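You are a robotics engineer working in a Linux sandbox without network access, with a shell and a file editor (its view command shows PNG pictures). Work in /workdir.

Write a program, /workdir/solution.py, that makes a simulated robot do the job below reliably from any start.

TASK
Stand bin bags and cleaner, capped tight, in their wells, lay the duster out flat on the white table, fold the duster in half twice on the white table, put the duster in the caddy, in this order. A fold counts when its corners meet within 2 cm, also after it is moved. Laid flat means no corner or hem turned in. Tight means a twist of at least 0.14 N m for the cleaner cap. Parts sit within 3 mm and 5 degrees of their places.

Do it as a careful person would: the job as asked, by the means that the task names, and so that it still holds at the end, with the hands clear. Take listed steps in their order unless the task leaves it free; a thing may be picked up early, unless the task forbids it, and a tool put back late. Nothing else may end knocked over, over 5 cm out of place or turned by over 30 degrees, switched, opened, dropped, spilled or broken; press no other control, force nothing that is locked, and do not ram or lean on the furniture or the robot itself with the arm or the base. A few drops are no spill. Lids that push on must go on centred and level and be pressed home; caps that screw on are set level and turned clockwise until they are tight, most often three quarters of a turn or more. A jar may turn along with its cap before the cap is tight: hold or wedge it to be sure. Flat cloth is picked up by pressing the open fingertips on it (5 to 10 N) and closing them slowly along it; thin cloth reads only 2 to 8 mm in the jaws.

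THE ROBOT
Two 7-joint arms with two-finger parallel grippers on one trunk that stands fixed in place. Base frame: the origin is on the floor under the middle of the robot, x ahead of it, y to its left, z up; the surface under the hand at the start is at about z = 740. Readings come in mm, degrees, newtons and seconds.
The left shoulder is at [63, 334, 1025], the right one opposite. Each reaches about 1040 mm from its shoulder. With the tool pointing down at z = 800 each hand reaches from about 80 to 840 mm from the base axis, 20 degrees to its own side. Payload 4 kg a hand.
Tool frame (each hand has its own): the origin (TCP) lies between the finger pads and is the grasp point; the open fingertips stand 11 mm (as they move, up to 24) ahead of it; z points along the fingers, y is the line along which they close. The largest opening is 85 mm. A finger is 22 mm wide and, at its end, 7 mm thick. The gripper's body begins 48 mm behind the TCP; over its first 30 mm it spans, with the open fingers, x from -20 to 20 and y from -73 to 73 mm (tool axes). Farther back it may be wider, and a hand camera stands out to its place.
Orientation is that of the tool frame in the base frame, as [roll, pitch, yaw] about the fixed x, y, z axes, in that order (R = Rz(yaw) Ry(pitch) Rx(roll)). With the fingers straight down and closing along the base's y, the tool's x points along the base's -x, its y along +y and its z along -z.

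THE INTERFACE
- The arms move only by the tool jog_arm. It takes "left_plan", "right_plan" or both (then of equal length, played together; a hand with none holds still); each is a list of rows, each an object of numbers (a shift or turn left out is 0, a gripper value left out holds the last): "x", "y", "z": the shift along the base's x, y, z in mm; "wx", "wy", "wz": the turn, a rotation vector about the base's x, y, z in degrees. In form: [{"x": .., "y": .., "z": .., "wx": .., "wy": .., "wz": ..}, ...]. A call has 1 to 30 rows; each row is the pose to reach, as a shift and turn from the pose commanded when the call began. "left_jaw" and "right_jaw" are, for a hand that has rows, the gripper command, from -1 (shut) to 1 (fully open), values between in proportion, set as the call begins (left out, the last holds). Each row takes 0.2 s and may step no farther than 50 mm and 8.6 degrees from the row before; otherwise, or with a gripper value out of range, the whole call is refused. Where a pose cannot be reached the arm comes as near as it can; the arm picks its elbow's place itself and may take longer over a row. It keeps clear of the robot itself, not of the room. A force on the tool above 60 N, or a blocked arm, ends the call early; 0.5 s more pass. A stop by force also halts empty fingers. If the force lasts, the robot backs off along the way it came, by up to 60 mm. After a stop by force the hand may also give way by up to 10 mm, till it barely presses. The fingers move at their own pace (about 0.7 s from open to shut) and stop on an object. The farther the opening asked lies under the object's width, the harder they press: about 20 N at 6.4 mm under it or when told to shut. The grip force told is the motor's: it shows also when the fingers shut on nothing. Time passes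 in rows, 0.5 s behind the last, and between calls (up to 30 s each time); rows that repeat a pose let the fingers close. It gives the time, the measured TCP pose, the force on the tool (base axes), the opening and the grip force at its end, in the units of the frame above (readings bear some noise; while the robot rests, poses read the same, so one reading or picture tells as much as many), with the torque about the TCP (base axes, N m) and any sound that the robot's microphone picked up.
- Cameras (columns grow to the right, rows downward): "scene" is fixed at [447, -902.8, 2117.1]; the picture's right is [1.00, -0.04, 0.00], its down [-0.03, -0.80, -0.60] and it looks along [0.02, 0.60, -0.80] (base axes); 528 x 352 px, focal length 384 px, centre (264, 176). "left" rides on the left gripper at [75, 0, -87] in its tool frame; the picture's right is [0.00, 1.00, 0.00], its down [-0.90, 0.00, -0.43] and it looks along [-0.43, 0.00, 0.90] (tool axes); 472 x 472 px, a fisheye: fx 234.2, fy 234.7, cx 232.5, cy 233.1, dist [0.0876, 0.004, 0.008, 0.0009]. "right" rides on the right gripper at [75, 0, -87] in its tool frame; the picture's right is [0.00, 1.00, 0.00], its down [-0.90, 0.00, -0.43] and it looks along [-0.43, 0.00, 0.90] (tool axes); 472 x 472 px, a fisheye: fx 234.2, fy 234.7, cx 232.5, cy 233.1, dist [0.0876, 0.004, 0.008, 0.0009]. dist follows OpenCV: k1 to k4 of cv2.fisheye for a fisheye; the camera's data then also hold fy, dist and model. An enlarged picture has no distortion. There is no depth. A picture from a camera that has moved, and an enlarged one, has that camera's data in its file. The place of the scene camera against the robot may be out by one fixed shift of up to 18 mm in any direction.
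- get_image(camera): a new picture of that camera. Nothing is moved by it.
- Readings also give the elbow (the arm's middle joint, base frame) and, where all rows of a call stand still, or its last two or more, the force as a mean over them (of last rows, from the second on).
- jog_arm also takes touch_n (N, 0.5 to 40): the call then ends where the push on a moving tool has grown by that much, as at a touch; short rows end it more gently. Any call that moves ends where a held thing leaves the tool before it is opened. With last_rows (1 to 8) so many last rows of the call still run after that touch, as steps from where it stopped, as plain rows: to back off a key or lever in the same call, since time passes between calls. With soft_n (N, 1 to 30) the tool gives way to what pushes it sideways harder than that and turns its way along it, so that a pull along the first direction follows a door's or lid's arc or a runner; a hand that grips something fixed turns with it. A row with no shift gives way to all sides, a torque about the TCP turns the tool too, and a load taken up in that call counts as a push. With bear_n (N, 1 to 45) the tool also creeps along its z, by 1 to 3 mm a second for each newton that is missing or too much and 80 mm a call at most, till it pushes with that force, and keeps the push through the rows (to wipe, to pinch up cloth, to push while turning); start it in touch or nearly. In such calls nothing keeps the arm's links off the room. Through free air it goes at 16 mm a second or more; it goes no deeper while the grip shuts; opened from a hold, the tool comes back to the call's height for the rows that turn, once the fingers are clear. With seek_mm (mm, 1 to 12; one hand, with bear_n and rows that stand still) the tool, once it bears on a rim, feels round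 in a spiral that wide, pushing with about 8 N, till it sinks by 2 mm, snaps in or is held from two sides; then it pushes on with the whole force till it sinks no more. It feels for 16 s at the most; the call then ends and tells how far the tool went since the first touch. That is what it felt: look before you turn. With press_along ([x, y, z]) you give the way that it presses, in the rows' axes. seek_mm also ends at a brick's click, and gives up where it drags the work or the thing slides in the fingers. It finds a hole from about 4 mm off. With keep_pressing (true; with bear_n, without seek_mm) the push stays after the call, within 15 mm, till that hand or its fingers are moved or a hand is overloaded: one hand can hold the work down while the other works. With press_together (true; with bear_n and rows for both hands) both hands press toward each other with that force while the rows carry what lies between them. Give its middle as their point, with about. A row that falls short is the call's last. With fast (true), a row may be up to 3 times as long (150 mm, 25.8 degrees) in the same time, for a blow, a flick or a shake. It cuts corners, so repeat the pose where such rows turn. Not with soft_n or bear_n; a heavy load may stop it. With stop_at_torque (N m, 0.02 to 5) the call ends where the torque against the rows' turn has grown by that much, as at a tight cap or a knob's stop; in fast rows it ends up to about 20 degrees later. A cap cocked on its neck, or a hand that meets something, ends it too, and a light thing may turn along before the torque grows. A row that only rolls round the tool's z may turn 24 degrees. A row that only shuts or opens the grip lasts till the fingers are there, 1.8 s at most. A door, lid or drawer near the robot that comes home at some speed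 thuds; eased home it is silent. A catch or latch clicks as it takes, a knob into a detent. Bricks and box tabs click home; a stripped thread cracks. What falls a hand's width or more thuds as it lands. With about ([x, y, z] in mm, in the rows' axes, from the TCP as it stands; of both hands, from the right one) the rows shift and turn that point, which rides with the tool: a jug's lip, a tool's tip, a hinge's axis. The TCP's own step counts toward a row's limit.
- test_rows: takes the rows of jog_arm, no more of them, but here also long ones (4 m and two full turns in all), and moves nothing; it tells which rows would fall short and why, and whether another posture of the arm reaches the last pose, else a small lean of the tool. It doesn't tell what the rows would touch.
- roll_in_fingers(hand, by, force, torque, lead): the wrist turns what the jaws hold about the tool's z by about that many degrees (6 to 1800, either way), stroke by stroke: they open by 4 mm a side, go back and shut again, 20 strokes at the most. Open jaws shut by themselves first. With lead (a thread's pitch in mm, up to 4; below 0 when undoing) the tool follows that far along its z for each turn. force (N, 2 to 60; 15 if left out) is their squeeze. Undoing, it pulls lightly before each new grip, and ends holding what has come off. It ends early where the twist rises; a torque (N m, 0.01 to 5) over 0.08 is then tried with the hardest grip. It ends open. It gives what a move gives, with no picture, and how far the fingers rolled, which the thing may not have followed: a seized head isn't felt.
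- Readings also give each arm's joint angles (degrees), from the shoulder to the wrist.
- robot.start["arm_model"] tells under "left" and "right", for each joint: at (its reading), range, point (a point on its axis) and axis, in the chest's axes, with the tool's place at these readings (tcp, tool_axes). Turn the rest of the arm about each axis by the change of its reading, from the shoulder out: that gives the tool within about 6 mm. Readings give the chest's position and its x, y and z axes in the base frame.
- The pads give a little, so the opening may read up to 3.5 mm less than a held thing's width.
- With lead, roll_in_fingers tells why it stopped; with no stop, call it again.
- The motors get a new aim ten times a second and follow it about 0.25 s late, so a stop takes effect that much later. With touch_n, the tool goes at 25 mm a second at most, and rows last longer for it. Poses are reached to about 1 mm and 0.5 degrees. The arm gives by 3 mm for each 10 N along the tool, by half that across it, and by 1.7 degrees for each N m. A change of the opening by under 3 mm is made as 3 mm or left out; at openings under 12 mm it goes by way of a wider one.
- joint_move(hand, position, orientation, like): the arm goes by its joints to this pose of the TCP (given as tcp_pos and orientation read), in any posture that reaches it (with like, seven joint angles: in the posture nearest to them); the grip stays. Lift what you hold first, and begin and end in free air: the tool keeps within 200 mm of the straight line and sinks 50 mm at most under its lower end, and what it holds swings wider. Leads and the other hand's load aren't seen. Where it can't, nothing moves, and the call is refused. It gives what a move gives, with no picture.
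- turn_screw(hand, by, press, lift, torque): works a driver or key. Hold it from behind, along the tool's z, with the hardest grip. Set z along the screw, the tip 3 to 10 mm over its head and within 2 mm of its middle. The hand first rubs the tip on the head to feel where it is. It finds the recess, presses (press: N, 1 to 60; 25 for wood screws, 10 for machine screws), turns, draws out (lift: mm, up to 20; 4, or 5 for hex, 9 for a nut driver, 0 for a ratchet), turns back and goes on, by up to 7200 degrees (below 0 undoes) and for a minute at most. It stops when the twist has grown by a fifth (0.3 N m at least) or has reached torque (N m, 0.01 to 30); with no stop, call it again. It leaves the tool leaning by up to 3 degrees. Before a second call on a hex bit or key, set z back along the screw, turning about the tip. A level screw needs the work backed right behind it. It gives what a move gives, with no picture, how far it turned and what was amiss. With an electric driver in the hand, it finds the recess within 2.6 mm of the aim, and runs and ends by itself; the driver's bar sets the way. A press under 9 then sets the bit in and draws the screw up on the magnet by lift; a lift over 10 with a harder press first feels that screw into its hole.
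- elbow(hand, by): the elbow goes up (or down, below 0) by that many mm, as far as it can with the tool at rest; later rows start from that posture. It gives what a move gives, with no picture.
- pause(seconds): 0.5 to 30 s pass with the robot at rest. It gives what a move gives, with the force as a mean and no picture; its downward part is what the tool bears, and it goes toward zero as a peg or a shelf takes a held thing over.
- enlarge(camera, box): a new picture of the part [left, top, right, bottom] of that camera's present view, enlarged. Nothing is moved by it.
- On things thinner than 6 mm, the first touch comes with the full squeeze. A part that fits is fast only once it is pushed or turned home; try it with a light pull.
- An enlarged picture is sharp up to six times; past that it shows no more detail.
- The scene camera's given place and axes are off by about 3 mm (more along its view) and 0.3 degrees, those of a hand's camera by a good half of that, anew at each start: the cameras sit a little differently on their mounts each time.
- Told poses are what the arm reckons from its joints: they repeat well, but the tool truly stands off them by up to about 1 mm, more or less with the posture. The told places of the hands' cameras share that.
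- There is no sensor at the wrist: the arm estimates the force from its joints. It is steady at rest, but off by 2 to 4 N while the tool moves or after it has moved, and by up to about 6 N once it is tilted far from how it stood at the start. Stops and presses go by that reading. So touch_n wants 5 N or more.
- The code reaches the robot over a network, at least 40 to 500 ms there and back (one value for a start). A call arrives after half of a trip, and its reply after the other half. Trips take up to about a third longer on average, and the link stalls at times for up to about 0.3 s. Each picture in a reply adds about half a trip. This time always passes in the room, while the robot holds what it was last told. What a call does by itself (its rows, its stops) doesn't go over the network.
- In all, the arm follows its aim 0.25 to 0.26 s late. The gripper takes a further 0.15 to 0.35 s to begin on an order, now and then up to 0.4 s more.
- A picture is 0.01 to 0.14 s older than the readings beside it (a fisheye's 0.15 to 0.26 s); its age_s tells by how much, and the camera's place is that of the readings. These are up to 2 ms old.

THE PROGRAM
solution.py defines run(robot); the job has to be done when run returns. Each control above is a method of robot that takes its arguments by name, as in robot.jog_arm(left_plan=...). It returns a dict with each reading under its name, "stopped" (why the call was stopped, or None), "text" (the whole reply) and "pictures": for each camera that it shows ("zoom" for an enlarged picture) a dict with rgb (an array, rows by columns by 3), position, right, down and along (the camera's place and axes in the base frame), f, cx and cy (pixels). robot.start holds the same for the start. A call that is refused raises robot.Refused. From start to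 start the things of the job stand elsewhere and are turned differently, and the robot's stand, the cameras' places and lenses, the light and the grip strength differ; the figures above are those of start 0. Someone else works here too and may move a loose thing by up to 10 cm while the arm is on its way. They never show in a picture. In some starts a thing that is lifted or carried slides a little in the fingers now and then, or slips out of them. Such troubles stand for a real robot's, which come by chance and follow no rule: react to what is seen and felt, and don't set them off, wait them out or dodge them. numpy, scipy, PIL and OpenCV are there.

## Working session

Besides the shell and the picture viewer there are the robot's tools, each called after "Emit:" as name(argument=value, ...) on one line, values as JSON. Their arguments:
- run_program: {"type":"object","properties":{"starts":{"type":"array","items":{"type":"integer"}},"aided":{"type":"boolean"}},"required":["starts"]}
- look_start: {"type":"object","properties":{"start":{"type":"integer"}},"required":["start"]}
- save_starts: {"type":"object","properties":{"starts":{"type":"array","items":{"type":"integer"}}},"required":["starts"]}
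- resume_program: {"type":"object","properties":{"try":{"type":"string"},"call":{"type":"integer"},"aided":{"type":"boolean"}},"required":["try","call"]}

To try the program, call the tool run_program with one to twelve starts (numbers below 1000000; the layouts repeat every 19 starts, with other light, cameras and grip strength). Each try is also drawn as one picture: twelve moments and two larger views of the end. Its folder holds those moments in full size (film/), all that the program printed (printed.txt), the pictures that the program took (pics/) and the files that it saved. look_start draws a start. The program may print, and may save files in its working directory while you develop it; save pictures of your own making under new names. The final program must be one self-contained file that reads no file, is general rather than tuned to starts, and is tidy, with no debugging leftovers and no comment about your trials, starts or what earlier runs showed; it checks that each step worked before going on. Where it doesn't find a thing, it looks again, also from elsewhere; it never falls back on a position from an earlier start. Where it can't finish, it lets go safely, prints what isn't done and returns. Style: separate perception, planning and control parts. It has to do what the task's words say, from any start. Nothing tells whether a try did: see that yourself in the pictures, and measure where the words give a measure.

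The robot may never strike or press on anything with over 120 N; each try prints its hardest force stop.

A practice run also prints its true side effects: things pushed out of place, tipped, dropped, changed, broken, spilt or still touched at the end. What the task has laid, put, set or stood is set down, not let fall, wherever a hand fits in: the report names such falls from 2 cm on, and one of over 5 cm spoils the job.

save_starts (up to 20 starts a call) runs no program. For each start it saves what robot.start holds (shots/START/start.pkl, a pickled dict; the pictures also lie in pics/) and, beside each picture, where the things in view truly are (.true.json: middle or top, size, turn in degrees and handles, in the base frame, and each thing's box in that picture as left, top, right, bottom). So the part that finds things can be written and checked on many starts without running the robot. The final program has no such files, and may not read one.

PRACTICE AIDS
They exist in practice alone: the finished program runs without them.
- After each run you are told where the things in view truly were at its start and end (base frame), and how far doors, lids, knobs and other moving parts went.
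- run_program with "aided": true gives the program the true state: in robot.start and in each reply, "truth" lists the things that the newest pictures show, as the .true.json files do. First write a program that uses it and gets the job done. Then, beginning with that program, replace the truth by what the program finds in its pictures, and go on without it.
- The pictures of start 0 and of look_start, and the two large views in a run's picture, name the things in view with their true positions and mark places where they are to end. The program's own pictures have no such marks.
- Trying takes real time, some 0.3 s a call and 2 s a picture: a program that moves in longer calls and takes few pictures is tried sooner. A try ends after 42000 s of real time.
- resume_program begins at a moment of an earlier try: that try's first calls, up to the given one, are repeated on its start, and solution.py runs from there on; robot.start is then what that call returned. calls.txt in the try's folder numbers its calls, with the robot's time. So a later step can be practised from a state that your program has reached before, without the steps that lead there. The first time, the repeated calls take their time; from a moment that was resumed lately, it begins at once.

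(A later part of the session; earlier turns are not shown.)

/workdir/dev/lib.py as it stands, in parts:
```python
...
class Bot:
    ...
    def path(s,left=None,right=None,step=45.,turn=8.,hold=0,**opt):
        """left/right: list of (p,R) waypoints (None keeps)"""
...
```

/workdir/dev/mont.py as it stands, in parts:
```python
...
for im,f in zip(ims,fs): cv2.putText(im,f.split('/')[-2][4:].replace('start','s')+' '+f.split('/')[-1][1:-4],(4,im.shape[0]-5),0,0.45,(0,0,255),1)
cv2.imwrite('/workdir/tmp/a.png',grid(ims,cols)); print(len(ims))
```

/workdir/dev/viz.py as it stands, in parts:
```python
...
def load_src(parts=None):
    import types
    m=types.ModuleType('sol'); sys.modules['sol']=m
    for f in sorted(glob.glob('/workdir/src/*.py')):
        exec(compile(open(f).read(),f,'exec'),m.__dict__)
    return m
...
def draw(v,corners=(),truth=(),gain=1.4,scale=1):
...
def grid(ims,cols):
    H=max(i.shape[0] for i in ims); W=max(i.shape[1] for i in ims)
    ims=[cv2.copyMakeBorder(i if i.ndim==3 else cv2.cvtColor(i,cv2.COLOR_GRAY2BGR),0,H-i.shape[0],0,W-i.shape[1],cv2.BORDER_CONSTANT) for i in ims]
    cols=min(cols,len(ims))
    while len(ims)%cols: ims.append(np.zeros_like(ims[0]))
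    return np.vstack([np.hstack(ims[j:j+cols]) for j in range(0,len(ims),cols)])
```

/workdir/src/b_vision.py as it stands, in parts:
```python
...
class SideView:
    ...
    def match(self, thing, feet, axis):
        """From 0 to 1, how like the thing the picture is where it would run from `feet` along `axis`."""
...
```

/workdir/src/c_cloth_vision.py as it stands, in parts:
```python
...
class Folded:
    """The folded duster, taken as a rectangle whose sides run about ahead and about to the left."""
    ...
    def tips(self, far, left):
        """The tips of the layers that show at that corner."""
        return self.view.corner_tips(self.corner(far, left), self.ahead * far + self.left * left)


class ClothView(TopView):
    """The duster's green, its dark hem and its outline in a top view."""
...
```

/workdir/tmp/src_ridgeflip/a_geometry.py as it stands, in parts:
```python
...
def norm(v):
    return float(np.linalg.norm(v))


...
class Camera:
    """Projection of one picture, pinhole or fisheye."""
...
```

```bash
cd /workdir; cat > dev/calib.py <<'E'
"""collect measures of the saved looks with their truth"""
import sys,re,pickle,json,glob,math,os
sys.path.insert(0,'/workdir/dev')
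from viz import *
S=load_src()
def order(C):
    m=C[:,:2].mean(0); a=[math.degrees(math.atan2(*(c[:2]-m)[::-1])) for c in C]
    return [int(np.argmin([abs((x-t+180)%360-180) for x in a])) for t in (135,-135,-45,45)]
def view(f):
    k=pickle.load(open(f,'rb')); c,*r=k['obj']
    return S.ClothView([S.Camera(x) for x in c],*r), np.array([t for t in k['truth'] if t['name']=='duster'][-1]['own_corners']), [t for t in k['truth'] if t['name']=='duster'][-1]['top_z']
def attempts(d):
    L=open(d+'/log.txt').read().split('\n'); out=[]
    for l in L:
        m=re.search(r'# (\[\[.*?\]\])',l)
        if m: C=np.array(json.loads(m.group(1)),float)
        if 'FLAT' in l: o=order(C); out.append(dict(run=os.path.basename(d),ids=[o[1],o[2],o[3],o[0]],strip=[],pack=[]))
        m=re.match(r'\[(\d+) .*?\] inspect FL',l)
        if m and out: out[-1]['strip' if 'left (' in l else 'pack'].append(f'{d}/k{int(m.group(1)):03d}_look.pkl')
    return out
if __name__=='__main__':
    R=pickle.load(open('/workdir/tmp/calib.pkl','rb')) if os.path.exists('/workdir/tmp/calib.pkl') else []
    for b in sys.argv[1:]:
        for d in sorted(glob.glob(f'/workdir/runs/{b}_*')):
            R=[a for a in R if a['run']!=os.path.basename(d)]
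            for a in attempts(d):
                for key in ('strip','pack'):
                    M=[]
                    for f in a[key]:
                        v,C,top=view(f); F=S.Folded(v)
                        M.append(dict(f=f,z=v.z,C=C[a['ids']],top=top,cam=v.camera.position,area=v.area/292**2,size=F.size,skew=F.skew,outline=F.outline,
                            corner={s:F.corner(*s) for s in S.product((1,-1),repeat=2)},tips={s:F.tips(*s) for s in S.product((1,-1),repeat=2)}))
                    a[key]=M
                R.append(a)
    pickle.dump(R,open('/workdir/tmp/calib.pkl','wb'))
E
time python3 dev/calib.py 084 086
cat > tmp/an.py <<'E'
import pickle,numpy as np
R=pickle.load(open('/workdir/tmp/calib.pkl','rb'))
f=lambda v:'('+','.join(f'{a:3.0f}' for a in v[:2])+')'
print('STRIP: true c2-c1, c3-c4 | seen top-c2, out-c2 | top-c3 out-c4 | size')
for a in R:
    if not a['strip']: continue
    m=a['strip'][0]; C=m['C']; r=m['tips'][1,-1]; l=m['tips'][1,1]
    print(a['run'],f(C[1]-C[0]),f(C[2]-C[3]),'|',f(r[0]-C[1,:2]),f(r[2]-C[1,:2]),f(r[2]-C[0,:2]),'|',f(l[0]-C[2,:2]),f(l[2]-C[3,:2]),'|',f(m['size']),f'len14 {C[3,1]-C[0,1]:.0f} len23 {C[2,1]-C[1,1]:.0f} far {m["corner"][1,1][1]-m["corner"][1,-1][1]:.0f} near {m["corner"][-1,1][1]-m["corner"][-1,-1][1]:.0f}')
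E
python3 tmp/an.py
```

```text
STRIP: true c2-c1, c3-c4 | seen top-c2, out-c2 | top-c3 out-c4 | size
084_start42 ( -8,-11) (  2,-12) | ( -2,  2) ( -2,  2) (-10, -9) | ( -0,  1) ( -2, -3) | (153,307) len14 297 len23 296 far 304 near 293
084_start43 (  3,-12) ( 11,-11) | ( -2,  1) ( -2,  1) (  1,-11) | (  1,  2) ( 12, -9) | (157,308) len14 295 len23 296 far 306 near 299
084_start48 (  3, -9) (  5, -8) | ( -2,  1) ( -2,  1) (  1, -8) | (  0,  0) (  5, -8) | (156,304) len14 295 len23 296 far 302 near 293
084_start53 (  5, -8) (  6, -6) | ( -1,  2) ( -1,  2) (  4, -6) | ( -1, -3) (  5, -9) | (156,301) len14 296 len23 298 far 300 near 294
084_start54 (-11,-12) (  2,-12) | ( -0, -0) ( -0, -0) (-11,-12) | ( -0, -0) ( -2, -3) | (152,310) len14 297 len23 297 far 303 near 297
086_start38 (  2, -6) (  5, -7) | ( -1,  1) ( -1,  1) (  1, -5) | ( -0, -3) (  5,-10) | (155,302) len14 298 len23 297 far 299 near 295
086_start40 (  6, -3) (  4, -3) | ( -1,  1) ( -1,  1) (  5, -2) | ( -1,  2) (  3, -1) | (156,304) len14 298 len23 298 far 301 near 299
086_start40 ( -1, -5) (  4, -7) | ( -1,  2) ( -1,  2) ( -2, -3) | ( -1,  2) (  3, -5) | (155,305) len14 299 len23 297 far 302 near 299
086_start41 (  4, -7) (  6, -6) | ( -3,  1) ( -3,  1) (  1, -6) | ( -2,  1) (  4, -5) | (155,301) len14 294 len23 295 far 300 near 296
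086_start45 (  3, -5) (  0,-14) | ( -1,  0) ( -1,  0) (  2, -5) | (  3,  6) ( -0, -3) | (155,307) len14 297 len23 288 far 302 near 301
086_start45 (  0, -2) ( -1, -5) | (  0, -4) (  0, -4) (  0, -6) | ( -2,  0) ( -3, -5) | (154,304) len14 297 len23 294 far 302 near 299
086_start46 (  4, -7) (  6, -5) | ( -4,  2) ( -4,  2) (  0, -5) | ( -3, -0) (  3, -5) | (156,298) len14 293 len23 295 far 296 near 293
086_start46 (  1,  5) ( -3,  0) | ( -0, -2) (  4, -8) (  5, -3) | ( -4,  1) ( -7,  1) | (153,299) len14 294 len23 289 far 298 near 296
086_start47 (  5, -3) (  6, -1) | ( -0, -2) ( -0, -2) (  5, -5) | ( -1,  1) (  5, -0) | (157,305) len14 296 len23 298 far 300 near 298
086_start47 (  0,-10) (  8,-10) | ( -0,  2) ( -0,  2) ( -0, -8) | ( -1,  2) (  7, -8) | (153,307) len14 296 len23 296 far 306 near 300
086_start48 (  7,  3) ( -2,  4) | ( -1,  1) ( -1,  1) (  6,  4) | ( -1, -1) ( -3,  3) | (152,302) len14 297 len23 298 far 297 near 297
086_start48 ( -5, -9) (  8, -8) | ( -1,  3) ( -1,  3) ( -6, -6) | (  0, -1) (  8, -9) | (153,304) len14 296 len23 297 far 302 near 300
086_start50 (  5, -9) (  6, -6) | ( -1, -0) ( -1, -0) (  4, -9) | ( -1,  4) (  5, -2) | (156,305) len14 293 len23 296 far 302 near 299
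086_start50 ( -6, -8) (  6, -8) | ( -0,  2) ( -0,  2) ( -6, -6) | (  0,  2) (  4, -4) | (155,307) len14 296 len23 296 far 303 near 296
086_start53 (  4, -6) (  6, -5) | ( -1, -0) ( -1, -0) (  3, -6) | ( -3, -2) (  3, -7) | (155,301) len14 295 len23 296 far 300 near 293
086_start55 ( -1, -2) ( -1, -4) | ( -1, -1) ( -1, -1) ( -2, -3) | (  0, -0) ( -1, -4) | (153,302) len14 299 len23 297 far 300 near 300
086_start55 (  5, -5) (  7, -6) | ( -0,  1) ( -0,  1) (  5, -4) | (  2,  3) (  9, -3) | (155,305) len14 296 len23 295 far 301 near 300
086_start56 (  1, -7) (  5, -8) | ( -1,  4) ( -1,  4) (  0, -3) | ( -1,  2) (  4, -6) | (152,305) len14 297 len23 296 far 301 near 297
086_start56 (  0, -9) (  1,-10) | ( -1,  3) ( -1,  3) ( -1, -6) | (  1,  4) (  2, -6) | (154,306) len14 297 len23 296 far 301 near 293
real	0m6.165s
user	0m5.811s
sys	0m0.594s
```

```bash
cd /workdir; cat > tmp/an.py <<'E'
import pickle,numpy as np
R=pickle.load(open('/workdir/tmp/calib.pkl','rb'))
f=lambda v:'('+','.join(f'{a:3.0f}' for a in v[:2])+')'
sp=lambda C:max(np.linalg.norm(a[:2]-b[:2]) for a in C for b in C)
def slide(m,p,z): c=m['cam']; p=np.append(p,m['z']); return (c+(p-c)*(z-c[2])/(p[2]-c[2]))[:2]
for which in (0,-2,-1):
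  print('PACK',which,' outward coordinates rel. c4: c1 c2 c3 | seen: top, three outer | d(c1) d(c4) from fold corner | spread, tray spread')
  for a in R:
    if len(a['pack'])<4: continue
    m=a['pack'][which]; C=m['C']; s=(1,-1) if which==0 else (-1,1); t=m['tips'][s]; k=np.radians(m['skew'])
    A=np.array([[np.cos(k),np.sin(k)],[-np.sin(k),np.cos(k)]])*np.array(s)[:,None]
    g=lambda p:A@(p[:2]-C[3,:2]); fold=m['corner'][s[0],-s[1]]; fold1=m['corner'][-s[0],s[1]]
    d=lambda p:(A@(p[:2]-fold))[1]; e=lambda p:(A@(p[:2]-fold1))[0]
    print(a['run'][1:3]+a['run'][-2:],*[f(g(c)) for c in C[:3]],'|',*[f(g(c)) for c in t],f'| {d(C[0]):.0f} {d(C[3]):.0f} sum {d(C[0])+d(C[3]):.0f} in {d(C[1])+d(C[2]):.0f} x {e(C[0]):.0f} top {m["top"]-740:.0f} z4 {C[3,2]-740:.0f} | {sp(C):.0f} {sp(a["pack"][-1]["C"]):.0f}')
E
python3 tmp/an.py
```

```text
PACK 0  outward coordinates rel. c4: c1 c2 c3 | seen: top, three outer | d(c1) d(c4) from fold corner | spread, tray spread
8442 (  8,-21) (  1,-10) (  2, -1) | (  0,  1) ( -1,  1) (  0,  1) (  1, -1) | 133 154 sum 287 in 297 x 149 top 36 z4 24 | 22 20
8443 (  3,-14) (  6, -2) (  4,  5) | (  0,  1) ( -1,  2) (  0,  1) (  1,  1) | 136 150 sum 287 in 304 x 145 top 31 z4 30 | 19 17
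8454 (  3,-12) ( -6, -0) ( -6,  8) | ( -2,  1) ( -3,  1) ( -2,  1) ( -1, -1) | 135 147 sum 283 in 303 x 151 top 37 z4 25 | 22 18
8638 ( -6,  4) ( -3, 10) ( -7, 17) | (  3,  2) ( -6, 18) ( -6, 18) (  4,  2) | 144 140 sum 285 in 308 x 143 top 37 z4 26 | 18 20
8640 ( -5,  9) (  2, 11) (  4, 10) | ( -2, -2) (  1,  8) (  1,  7) (  2,  7) | 149 140 sum 289 in 301 x 142 top 33 z4 23 | 11 20
8640 (  4,  3) (  2,  8) (  1,  8) | ( -1, -3) ( -2,  6) ( -1,  6) ( -1,  5) | 146 143 sum 289 in 302 x 148 top 33 z4 22 | 8 15
8641 (  3, -1) (  8,  5) (  5,  9) | ( -0,  0) (  4,  8) (  4,  8) (  5,  5) | 145 146 sum 291 in 306 x 144 top 33 z4 31 | 10 15
8645 ( -1, -4) (  3,  1) (  2,  9) | (  3,  3) (  3, 12) (  4, 11) (  4, 11) | 136 140 sum 276 in 290 x 142 top 40 z4 21 | 13 13
8645 ( -1,-11) ( -1, -9) ( -3,  6) | (  5,  7) (  5,  7) (  5,  7) (  5,  6) | 131 142 sum 273 in 281 x 145 top 38 z4 32 | 17 15
8646 ( -8,  1) ( -3,  8) ( -3, 15) | (  6,  2) ( -1, 17) (  0, 17) (  6,  2) | 141 141 sum 282 in 304 x 140 top 39 z4 22 | 15 22
8646 ( -2,-13) (  4,-11) ( -7, 12) | (  6,  6) ( -5, 14) (  6,  6) (  7,  5) | 130 143 sum 273 in 287 x 140 top 41 z4 34 | 25 23
8647 ( -4, 10) (  2, 13) ( -0, 21) | (  2,  1) ( -3, 21) ( -2, 20) ( -1, 18) | 148 138 sum 286 in 310 x 144 top 39 z4 21 | 21 20
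8647 (  4,-10) (  4, -1) (  5, 12) | (  3,  0) (  1, 13) (  3, 12) (  3, 11) | 136 145 sum 281 in 302 x 146 top 37 z4 27 | 22 19
8648 ( -4, 15) (  3, 13) ( -5, 23) | (  4,  4) ( -6, 22) ( -5, 21) (  5,  3) | 147 132 sum 278 in 299 x 141 top 38 z4 38 | 24 23
8648 (  8, -8) (  4,  1) (  2,  2) | (  1,  0) (  1,  1) (  1,  0) (  2, -0) | 139 147 sum 286 in 297 x 146 top 35 z4 20 | 12 14
8650 ( -2, -5) (  3,  4) (  3,  7) | (  5,  3) (  4,  4) (  5,  3) (  5,  2) | 142 147 sum 289 in 305 x 141 top 40 z4 32 | 13 13
8653 ( -0,-14) (  4, -8) ( -1, 10) | (  4,  3) (  3,  4) (  4,  3) (  5,  2) | 134 148 sum 281 in 297 x 143 top 37 z4 28 | 24 18
8655 (  0,  9) ( -1, 11) ( -4, 18) | (  2,  0) ( -6, 17) ( -5, 16) (  3, -0) | 148 139 sum 287 in 307 x 146 top 36 z4 28 | 18 20
8656 (  0, -5) (  1,  4) (  1,  3) | ( -1,  0) ( -2,  1) ( -1,  0) ( -0, -1) | 141 146 sum 287 in 299 x 145 top 35 z4 23 | 9 17
PACK -2  outward coordinates rel. c4: c1 c2 c3 | seen: top, three outer | d(c1) d(c4) from fold corner | spread, tray spread
8442 (  4,-19) ( -2, -6) (  0,  2) | (  1, -0) ( -1,  1) (  1, -0) (  2, -2) | 132 151 sum 283 in 298 x 149 top 36 z4 23 | 21 20
8443 (  1,-12) (  5, -1) (  6,  8) | (  1,  1) (  4,  7) (  5,  7) (  5,  7) | 135 147 sum 283 in 301 x 141 top 31 z4 23 | 20 17
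8454 (  0,-13) ( -6,  1) ( -5,  8) | (  2,  0) (  1,  1) (  2,  0) (  2, -0) | 135 148 sum 282 in 304 x 146 top 38 z4 22 | 22 18
8638 ( -7,  1) ( -2,  8) ( -6, 17) | ( -2, -1) (-11, 16) (-10, 15) ( -1, -1) | 143 142 sum 286 in 310 x 145 top 31 z4 22 | 18 20
8640 ( -7,  9) ( -0, 12) (  3, 11) | ( -0, -2) ( -0,  8) (  1,  7) (  1,  7) | 147 138 sum 285 in 299 x 141 top 31 z4 20 | 12 20
8640 (  3,  2) (  2,  7) (  1, 10) | ( -1, -3) ( -1,  7) ( -1,  7) ( -0,  6) | 144 142 sum 286 in 301 x 148 top 28 z4 19 | 10 15
8641 (  0, -1) (  5,  6) (  5,  9) | ( -1,  0) ( -2,  8) (  2,  7) (  3,  6) | 142 143 sum 285 in 301 x 140 top 30 z4 23 | 11 15
8645 ( -3, -2) ( -0,  4) (  1, 12) | (  2,  2) (  1, 13) (  2, 13) (  2, 12) | 139 141 sum 280 in 298 x 142 top 33 z4 17 | 15 13
8645 ( -1,-10) ( -2, -7) ( -2,  8) | (  4,  4) ( -8,  9) (  4,  4) (  5,  3) | 134 144 sum 278 in 289 x 143 top 35 z4 23 | 18 15
8646 (-13,  1) ( -6,  8) ( -3, 15) | (  4, -1) ( -5, 15) ( -2, 13) (  4, -1) | 143 143 sum 286 in 308 x 133 top 36 z4 11 | 18 22
8646 ( -1,-12) (  5,-11) ( -4, 13) | (  6,  3) ( -5, 12) (  5,  5) (  6,  3) | 131 143 sum 274 in 288 x 141 top 41 z4 32 | 26 23
8647 ( -5,  8) (  4, 11) (  1, 19) | (  1,  2) ( -3, 20) ( -2, 19) ( -1, 17) | 145 137 sum 283 in 305 x 140 top 38 z4 17 | 19 20
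8647 ( -3,-10) ( -2, -1) (  1, 14) | (  0,  1) ( -1, 13) ( -1, 13) ( -0, 12) | 134 144 sum 278 in 301 x 142 top 38 z4 23 | 24 19
8648 ( -4, 14) (  3, 12) ( -4, 23) | (  4,  3) ( -4, 21) ( -3, 21) (  4,  3) | 148 134 sum 282 in 304 x 140 top 36 z4 36 | 23 23
8648 (  6, -6) (  1,  4) (  1,  7) | (  2, -0) (  0,  1) (  2, -0) (  2, -1) | 140 146 sum 286 in 303 x 144 top 28 z4 18 | 14 14
8650 ( -6, -5) ( -1,  3) (  2,  7) | (  3,  0) (  2,  1) (  3,  0) (  3, -0) | 142 147 sum 289 in 304 x 140 top 41 z4 20 | 14 13
8653 ( -2,-16) (  2,-10) (  1,  8) | ( -1,  2) ( -1,  3) ( -1,  2) ( -0,  2) | 130 146 sum 277 in 291 x 146 top 38 z4 23 | 24 18
8655 ( -5,  5) ( -0,  8) ( -3, 16) | (  0, -1) ( -6, 13) ( -5, 13) (  1, -2) | 145 140 sum 286 in 305 x 143 top 33 z4 23 | 16 20
8656 ( -8, -7) ( -1,  4) ( -1,  3) | ( -1,  0) ( -2,  0) ( -1,  0) ( -1, -1) | 139 146 sum 285 in 299 x 137 top 29 z4 18 | 13 17
PACK -1  outward coordinates rel. c4: c1 c2 c3 | seen: top, three outer | d(c1) d(c4) from fold corner | spread, tray spread
8442 (  7,-14) ( -8, -2) ( -4,  3) | (  4,  2) (  3,  3) (  4,  2) (  4,  2) | 138 152 sum 290 in 304 x 139 top 48 z4 39 | 20 20
8443 (  4, -4) (  2, 10) ( -1, 12) | (  3,  2) (  0, 12) (  1, 12) (  1, 11) | 142 146 sum 288 in 314 x 139 top 42 z4 38 | 17 17
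8454 (  0, -1) (-11, 11) ( -9, 15) | (  0,  1) (-13, 13) ( -5,  6) (  0, -0) | 141 142 sum 284 in 311 x 151 top 46 z4 25 | 18 18
8638 ( -4,  7) ( -3, 14) (-10, 18) | ( -0, -1) (-13, 16) (-11, 15) (  0, -1) | 145 138 sum 283 in 308 x 145 top 44 z4 27 | 20 20
8640 (-13, 14) ( -6, 19) ( -2, 13) | (  1, -0) ( -2, 13) ( -1, 13) ( -0, 12) | 149 135 sum 283 in 301 x 125 top 46 z4 25 | 20 20
8640 (  0,  8) ( -2, 15) ( -3, 12) | (  2, -1) ( -2, 12) ( -0, 11) (  0, 10) | 146 138 sum 284 in 303 x 130 top 43 z4 26 | 15 15
8641 ( -5,  3) (  0, 13) (  0, 15) | (  4,  3) (  6, 16) (  6, 16) (  6, 14) | 142 139 sum 281 in 306 x 129 top 44 z4 42 | 15 15
8645 ( -8,  3) ( -0,  9) ( -1, 13) | (  1,  0) ( -1, 13) ( -1, 13) ( -0, 12) | 144 141 sum 285 in 304 x 128 top 45 z4 25 | 13 13
8645 ( -2,  1) ( -5,  2) ( -8, 13) | (  1,  2) (-10, 14) ( -7, 11) (  2,  1) | 144 143 sum 286 in 300 x 153 top 46 z4 31 | 15 15
8646 (-17, 10) (-13, 17) ( -8, 20) | (  3,  1) ( -8, 20) ( -7, 20) (  3, -0) | 144 134 sum 277 in 305 x 120 top 50 z4 22 | 22 22
8646 ( -1, -6) (  2, -4) (-10, 15) | (  3,  4) (-11, 17) ( -4, 11) (  3,  3) | 132 138 sum 270 in 287 x 139 top 45 z4 39 | 23 23
8647 ( -7, 11) (  1, 14) ( -5, 20) | (  4,  3) ( -4, 24) ( -3, 23) (  3,  4) | 145 135 sum 280 in 303 x 141 top 51 z4 38 | 20 20
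8647 (-11, -2) ( -8,  5) ( -3, 16) | (  4,  2) ( -2, 18) ( -1, 17) (  3,  5) | 141 143 sum 284 in 307 x 124 top 48 z4 44 | 19 19
8648 ( -6, 14) (  1, 15) ( -8, 22) | (  0,  1) (-10, 20) ( -9, 20) ( -1, 10) | 147 133 sum 280 in 303 x 146 top 43 z4 31 | 23 23
8648 (  2,  3) ( -3, 14) ( -3, 10) | (  2,  1) ( -2, 10) ( -1, 10) (  1,  4) | 143 140 sum 283 in 304 x 143 top 42 z4 27 | 14 14
8650 ( -7,  2) ( -2, 12) ( -1, 13) | (  3,  4) ( -2, 13) ( -1, 13) (  3,  5) | 142 140 sum 282 in 306 x 133 top 44 z4 36 | 13 13
8653 (  1, -3) (  5,  4) ( -1, 15) | (  2,  0) ( -2, 13) ( -2, 12) (  1,  4) | 141 144 sum 285 in 307 x 144 top 43 z4 28 | 18 18
8655 ( -3, 12) ( -3, 16) ( -8, 19) | (  2,  1) ( -9, 19) ( -8, 19) (  2,  0) | 147 135 sum 282 in 305 x 146 top 41 z4 29 | 20 20
8656 ( -0, -6) ( -1, 11) (  0,  5) | ( -1,  1) ( -2,  2) ( -1,  1) (  0, -0) | 135 141 sum 275 in 297 x 138 top 42 z4 25 | 17 17
```

```bash
cd /workdir; cat > tmp/an.py <<'E'
import pickle,numpy as np
R=pickle.load(open('/workdir/tmp/calib.pkl','rb'))
f=lambda v:'('+','.join(f'{a:3.0f}' for a in v[:2])+')'
sp=lambda C:max(np.linalg.norm(a[:2]-b[:2]) for a in C for b in C)
for which in (0,-1):
  print('PACK',which,'true ymax-fold, outline extent | xmax, outline | est c1, true c1 | strip-based c1')
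  for a in R:
    if len(a['pack'])<4: continue
    m=a['pack'][which]; C=m['C']; s=(1,-1) if which==0 else (-1,1); t=m['tips'][s]; k=np.radians(m['skew'])
    A=np.array([[np.cos(k),np.sin(k)],[-np.sin(k),np.cos(k)]])*np.array(s)[:,None]
    fold=m['corner'][s[0],-s[1]]; g=lambda p:(p[...,:2]-fold)@A.T
    O=g(m['outline']); T=g(t); Ct=g(C)
    ext=O[(O[:,0]>T[0,0]-28),1].max(); xe=O[O[:,1]>T[0,1]-28,0].max()
    st=a['strip'][-1]; s0=a['strip'][0]; c2=st['tips'][1,-1][0]; 
    ln=s0['corner'][1,1][1]-s0['corner'][1,-1][1]
    print(a['run'][1:3]+a['run'][-2:],f'{Ct[:,1].max():.0f} {ext:.0f} tip {T[:,1].max():.0f} | {Ct[:,0].max():.0f} {xe:.0f} | {285-T[0,1]:.0f} {Ct[0,1]:.0f} | c2 {g(c2)[1]:.0f} {Ct[1,1]:.0f} s {Ct[1,1]-Ct[0,1]:.0f} ln {ln-295:.0f} size {s0["size"][1]-297:.0f} l',f(s0['tips'][1,1][3]-s0['tips'][1,1][0]),f'| gap {ext-T[0,1]:.0f} {Ct[:,1].max()-Ct[3,1]:.0f} range {ext-min(T[0,1],285-T[0,1]):.0f} {np.ptp(Ct[:,1]):.0f} | {sp(C):.1f} {sp(a["pack"][-1]["C"]):.1f}')
E
python3 tmp/an.py; python3 - <<'E'
import sys; sys.path.insert(0,'/workdir/dev')
from calib import *
R=pickle.load(open('/workdir/tmp/calib.pkl','rb')); ims=[]
for a in R:
    if len(a['pack'])<4: continue
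    m=a['pack'][0]; k=pickle.load(open(m['f'],'rb')); c,*r=k['obj']
    v=S.ClothView([S.Camera(x) for x in c],m['C'][3,:2],40,r[2],0.33)
    im=draw(v,(),m['C'],gain=1.5); cv2.putText(im,a['run'][-2:],(4,14),0,0.5,(0,255,255),1); ims.append(im)
cv2.imwrite('/workdir/tmp/a.png',grid(ims,5))
E
```

```text
PACK 0 true ymax-fold, outline extent | xmax, outline | est c1, true c1 | strip-based c1
8442 154 157 tip 155 | -1 -4 | 130 133 | c2 145 144 s 11 ln 9 size 10 l ( -4,  8) | gap 2 0 range 26 21 | 22.5 19.9
8443 155 155 tip 152 | -2 -2 | 133 136 | c2 149 148 s 12 ln 11 size 11 l (-15,  8) | gap 3 5 range 22 19 | 19.0 17.1
8454 155 155 tip 149 | 2 -1 | 136 135 | c2 151 147 s 12 ln 8 size 13 l ( -5, 10) | gap 7 8 range 19 20 | 21.9 18.4
8638 157 161 tip 159 | 0 5 | 143 144 | c2 155 150 s 6 ln 4 size 5 l ( -0,  1) | gap 18 17 range 18 17 | 18.4 20.1
8640 151 149 tip 148 | -0 -2 | 147 149 | c2 148 151 s 2 ln 6 size 7 l ( -1,  0) | gap 11 11 range 11 11 | 11.2 19.9
8640 151 150 tip 149 | -3 -6 | 145 146 | c2 147 151 s 5 ln 7 size 8 l ( -1,  1) | gap 10 8 range 10 8 | 8.2 15.1
8641 155 156 tip 154 | -0 -2 | 138 145 | c2 147 151 s 6 ln 5 size 4 l ( -0,  0) | gap 9 9 range 17 10 | 10.3 15.0
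8645 149 154 tip 152 | -8 -5 | 142 136 | c2 144 141 s 5 ln 7 size 10 l ( -3,  5) | gap 11 9 range 12 13 | 13.3 13.0
8645 148 153 tip 149 | -6 1 | 136 131 | c2 143 133 s 2 ln 7 size 7 l ( -1,  0) | gap 4 6 range 18 17 | 17.1 15.3
8646 156 160 tip 158 | -6 1 | 142 141 | c2 152 149 s 7 ln 1 size 1 l ( -1,  1) | gap 17 15 range 18 15 | 15.2 22.1
8646 155 158 tip 157 | -9 -4 | 136 130 | c2 139 132 s 2 ln 3 size 2 l ( -1,  1) | gap 9 12 range 22 25 | 25.2 22.8
8647 159 160 tip 159 | 1 2 | 146 148 | c2 154 151 s 3 ln 5 size 8 l ( -0,  1) | gap 21 21 range 21 21 | 21.0 20.4
8647 158 159 tip 158 | -8 -7 | 139 136 | c2 147 145 s 9 ln 11 size 10 l (-10,  6) | gap 14 12 range 20 22 | 22.0 19.2
8648 155 155 tip 154 | 0 4 | 150 147 | c2 148 145 s -2 ln 2 size 5 l ( -1,  0) | gap 20 23 range 20 23 | 23.5 23.4
8648 149 150 tip 147 | -3 -5 | 138 139 | c2 147 148 s 9 ln 7 size 7 l (-13,  7) | gap 3 2 range 12 10 | 11.7 14.3
8650 154 156 tip 150 | -6 -1 | 135 142 | c2 156 151 s 9 ln 7 size 8 l ( -1,  0) | gap 6 7 range 21 12 | 13.0 13.0
8653 158 157 tip 151 | -4 -3 | 134 134 | c2 144 140 s 6 ln 5 size 4 l ( -1,  0) | gap 6 10 range 22 24 | 24.0 18.0
8655 157 158 tip 156 | -2 2 | 146 148 | c2 149 150 s 2 ln 5 size 5 l ( -1,  1) | gap 18 18 range 18 18 | 18.4 20.2
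8656 150 149 tip 147 | -5 -5 | 139 141 | c2 148 150 s 9 ln 6 size 9 l ( -7,  5) | gap 2 4 range 10 9 | 9.1 17.0
PACK -1 true ymax-fold, outline extent | xmax, outline | est c1, true c1 | strip-based c1
8442 155 159 tip 154 | -9 -10 | 131 138 | c2 680 149 s 11 ln 9 size 10 l ( -4,  8) | gap 5 3 range 28 17 | 19.9 19.9
8443 158 159 tip 159 | -9 -3 | 136 142 | c2 690 156 s 14 ln 11 size 11 l (-15,  8) | gap 10 12 range 23 16 | 17.1 17.1
8454 157 156 tip 155 | 1 3 | 141 141 | c2 676 154 s 12 ln 8 size 13 l ( -5, 10) | gap 13 15 range 15 16 | 18.4 18.4
8638 156 156 tip 154 | 1 2 | 148 145 | c2 678 152 s 7 ln 4 size 5 l ( -0,  1) | gap 18 18 range 18 18 | 20.1 20.1
8640 154 152 tip 148 | -4 -1 | 151 149 | c2 677 154 s 5 ln 6 size 7 l ( -1,  0) | gap 18 19 range 18 19 | 19.9 19.9
8640 153 151 tip 150 | -9 -5 | 148 146 | c2 680 153 s 7 ln 7 size 8 l ( -1,  1) | gap 14 15 range 14 15 | 15.1 15.1
8641 154 155 tip 155 | -9 -2 | 143 142 | c2 684 152 s 10 ln 5 size 4 l ( -0,  0) | gap 14 15 range 14 15 | 15.0 15.0
8645 154 156 tip 154 | -5 -1 | 144 144 | c2 678 150 s 6 ln 7 size 10 l ( -3,  5) | gap 14 13 range 14 13 | 13.0 13.0
8645 156 158 tip 157 | 4 7 | 141 144 | c2 677 145 s 1 ln 7 size 7 l ( -1,  0) | gap 13 13 range 17 13 | 15.3 15.3
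8646 154 155 tip 154 | -2 1 | 151 144 | c2 661 151 s 7 ln 1 size 1 l ( -1,  1) | gap 21 20 range 21 20 | 22.1 22.1
8646 153 156 tip 155 | -1 2 | 143 132 | c2 676 134 s 2 ln 3 size 2 l ( -1,  1) | gap 14 15 range 14 21 | 22.8 22.8
8647 154 160 tip 158 | -1 4 | 147 145 | c2 679 149 s 4 ln 5 size 8 l ( -0,  1) | gap 22 20 range 22 20 | 20.4 20.4
8647 159 163 tip 161 | -8 -3 | 140 141 | c2 689 149 s 7 ln 11 size 10 l (-10,  6) | gap 18 16 range 23 18 | 19.2 19.2
8648 155 154 tip 153 | 3 4 | 151 147 | c2 678 148 s 1 ln 2 size 5 l ( -1,  0) | gap 21 22 range 21 22 | 23.4 23.4
8648 154 151 tip 150 | -8 -7 | 145 143 | c2 675 154 s 11 ln 7 size 7 l (-13,  7) | gap 11 14 range 11 14 | 14.3 14.3
8650 153 155 tip 154 | -4 1 | 140 142 | c2 674 152 s 10 ln 7 size 8 l ( -1,  0) | gap 10 13 range 14 13 | 13.0 13.0
8653 159 158 tip 157 | -0 1 | 141 141 | c2 690 148 s 7 ln 5 size 4 l ( -1,  0) | gap 13 15 range 17 18 | 18.0 18.0
8655 154 156 tip 154 | 1 4 | 149 147 | c2 678 151 s 4 ln 5 size 5 l ( -1,  1) | gap 20 19 range 20 19 | 20.2 20.2
8656 152 148 tip 143 | -2 -1 | 143 135 | c2 671 152 s 17 ln 6 size 9 l ( -7,  5) | gap 6 11 range 6 17 | 17.0 17.0
```

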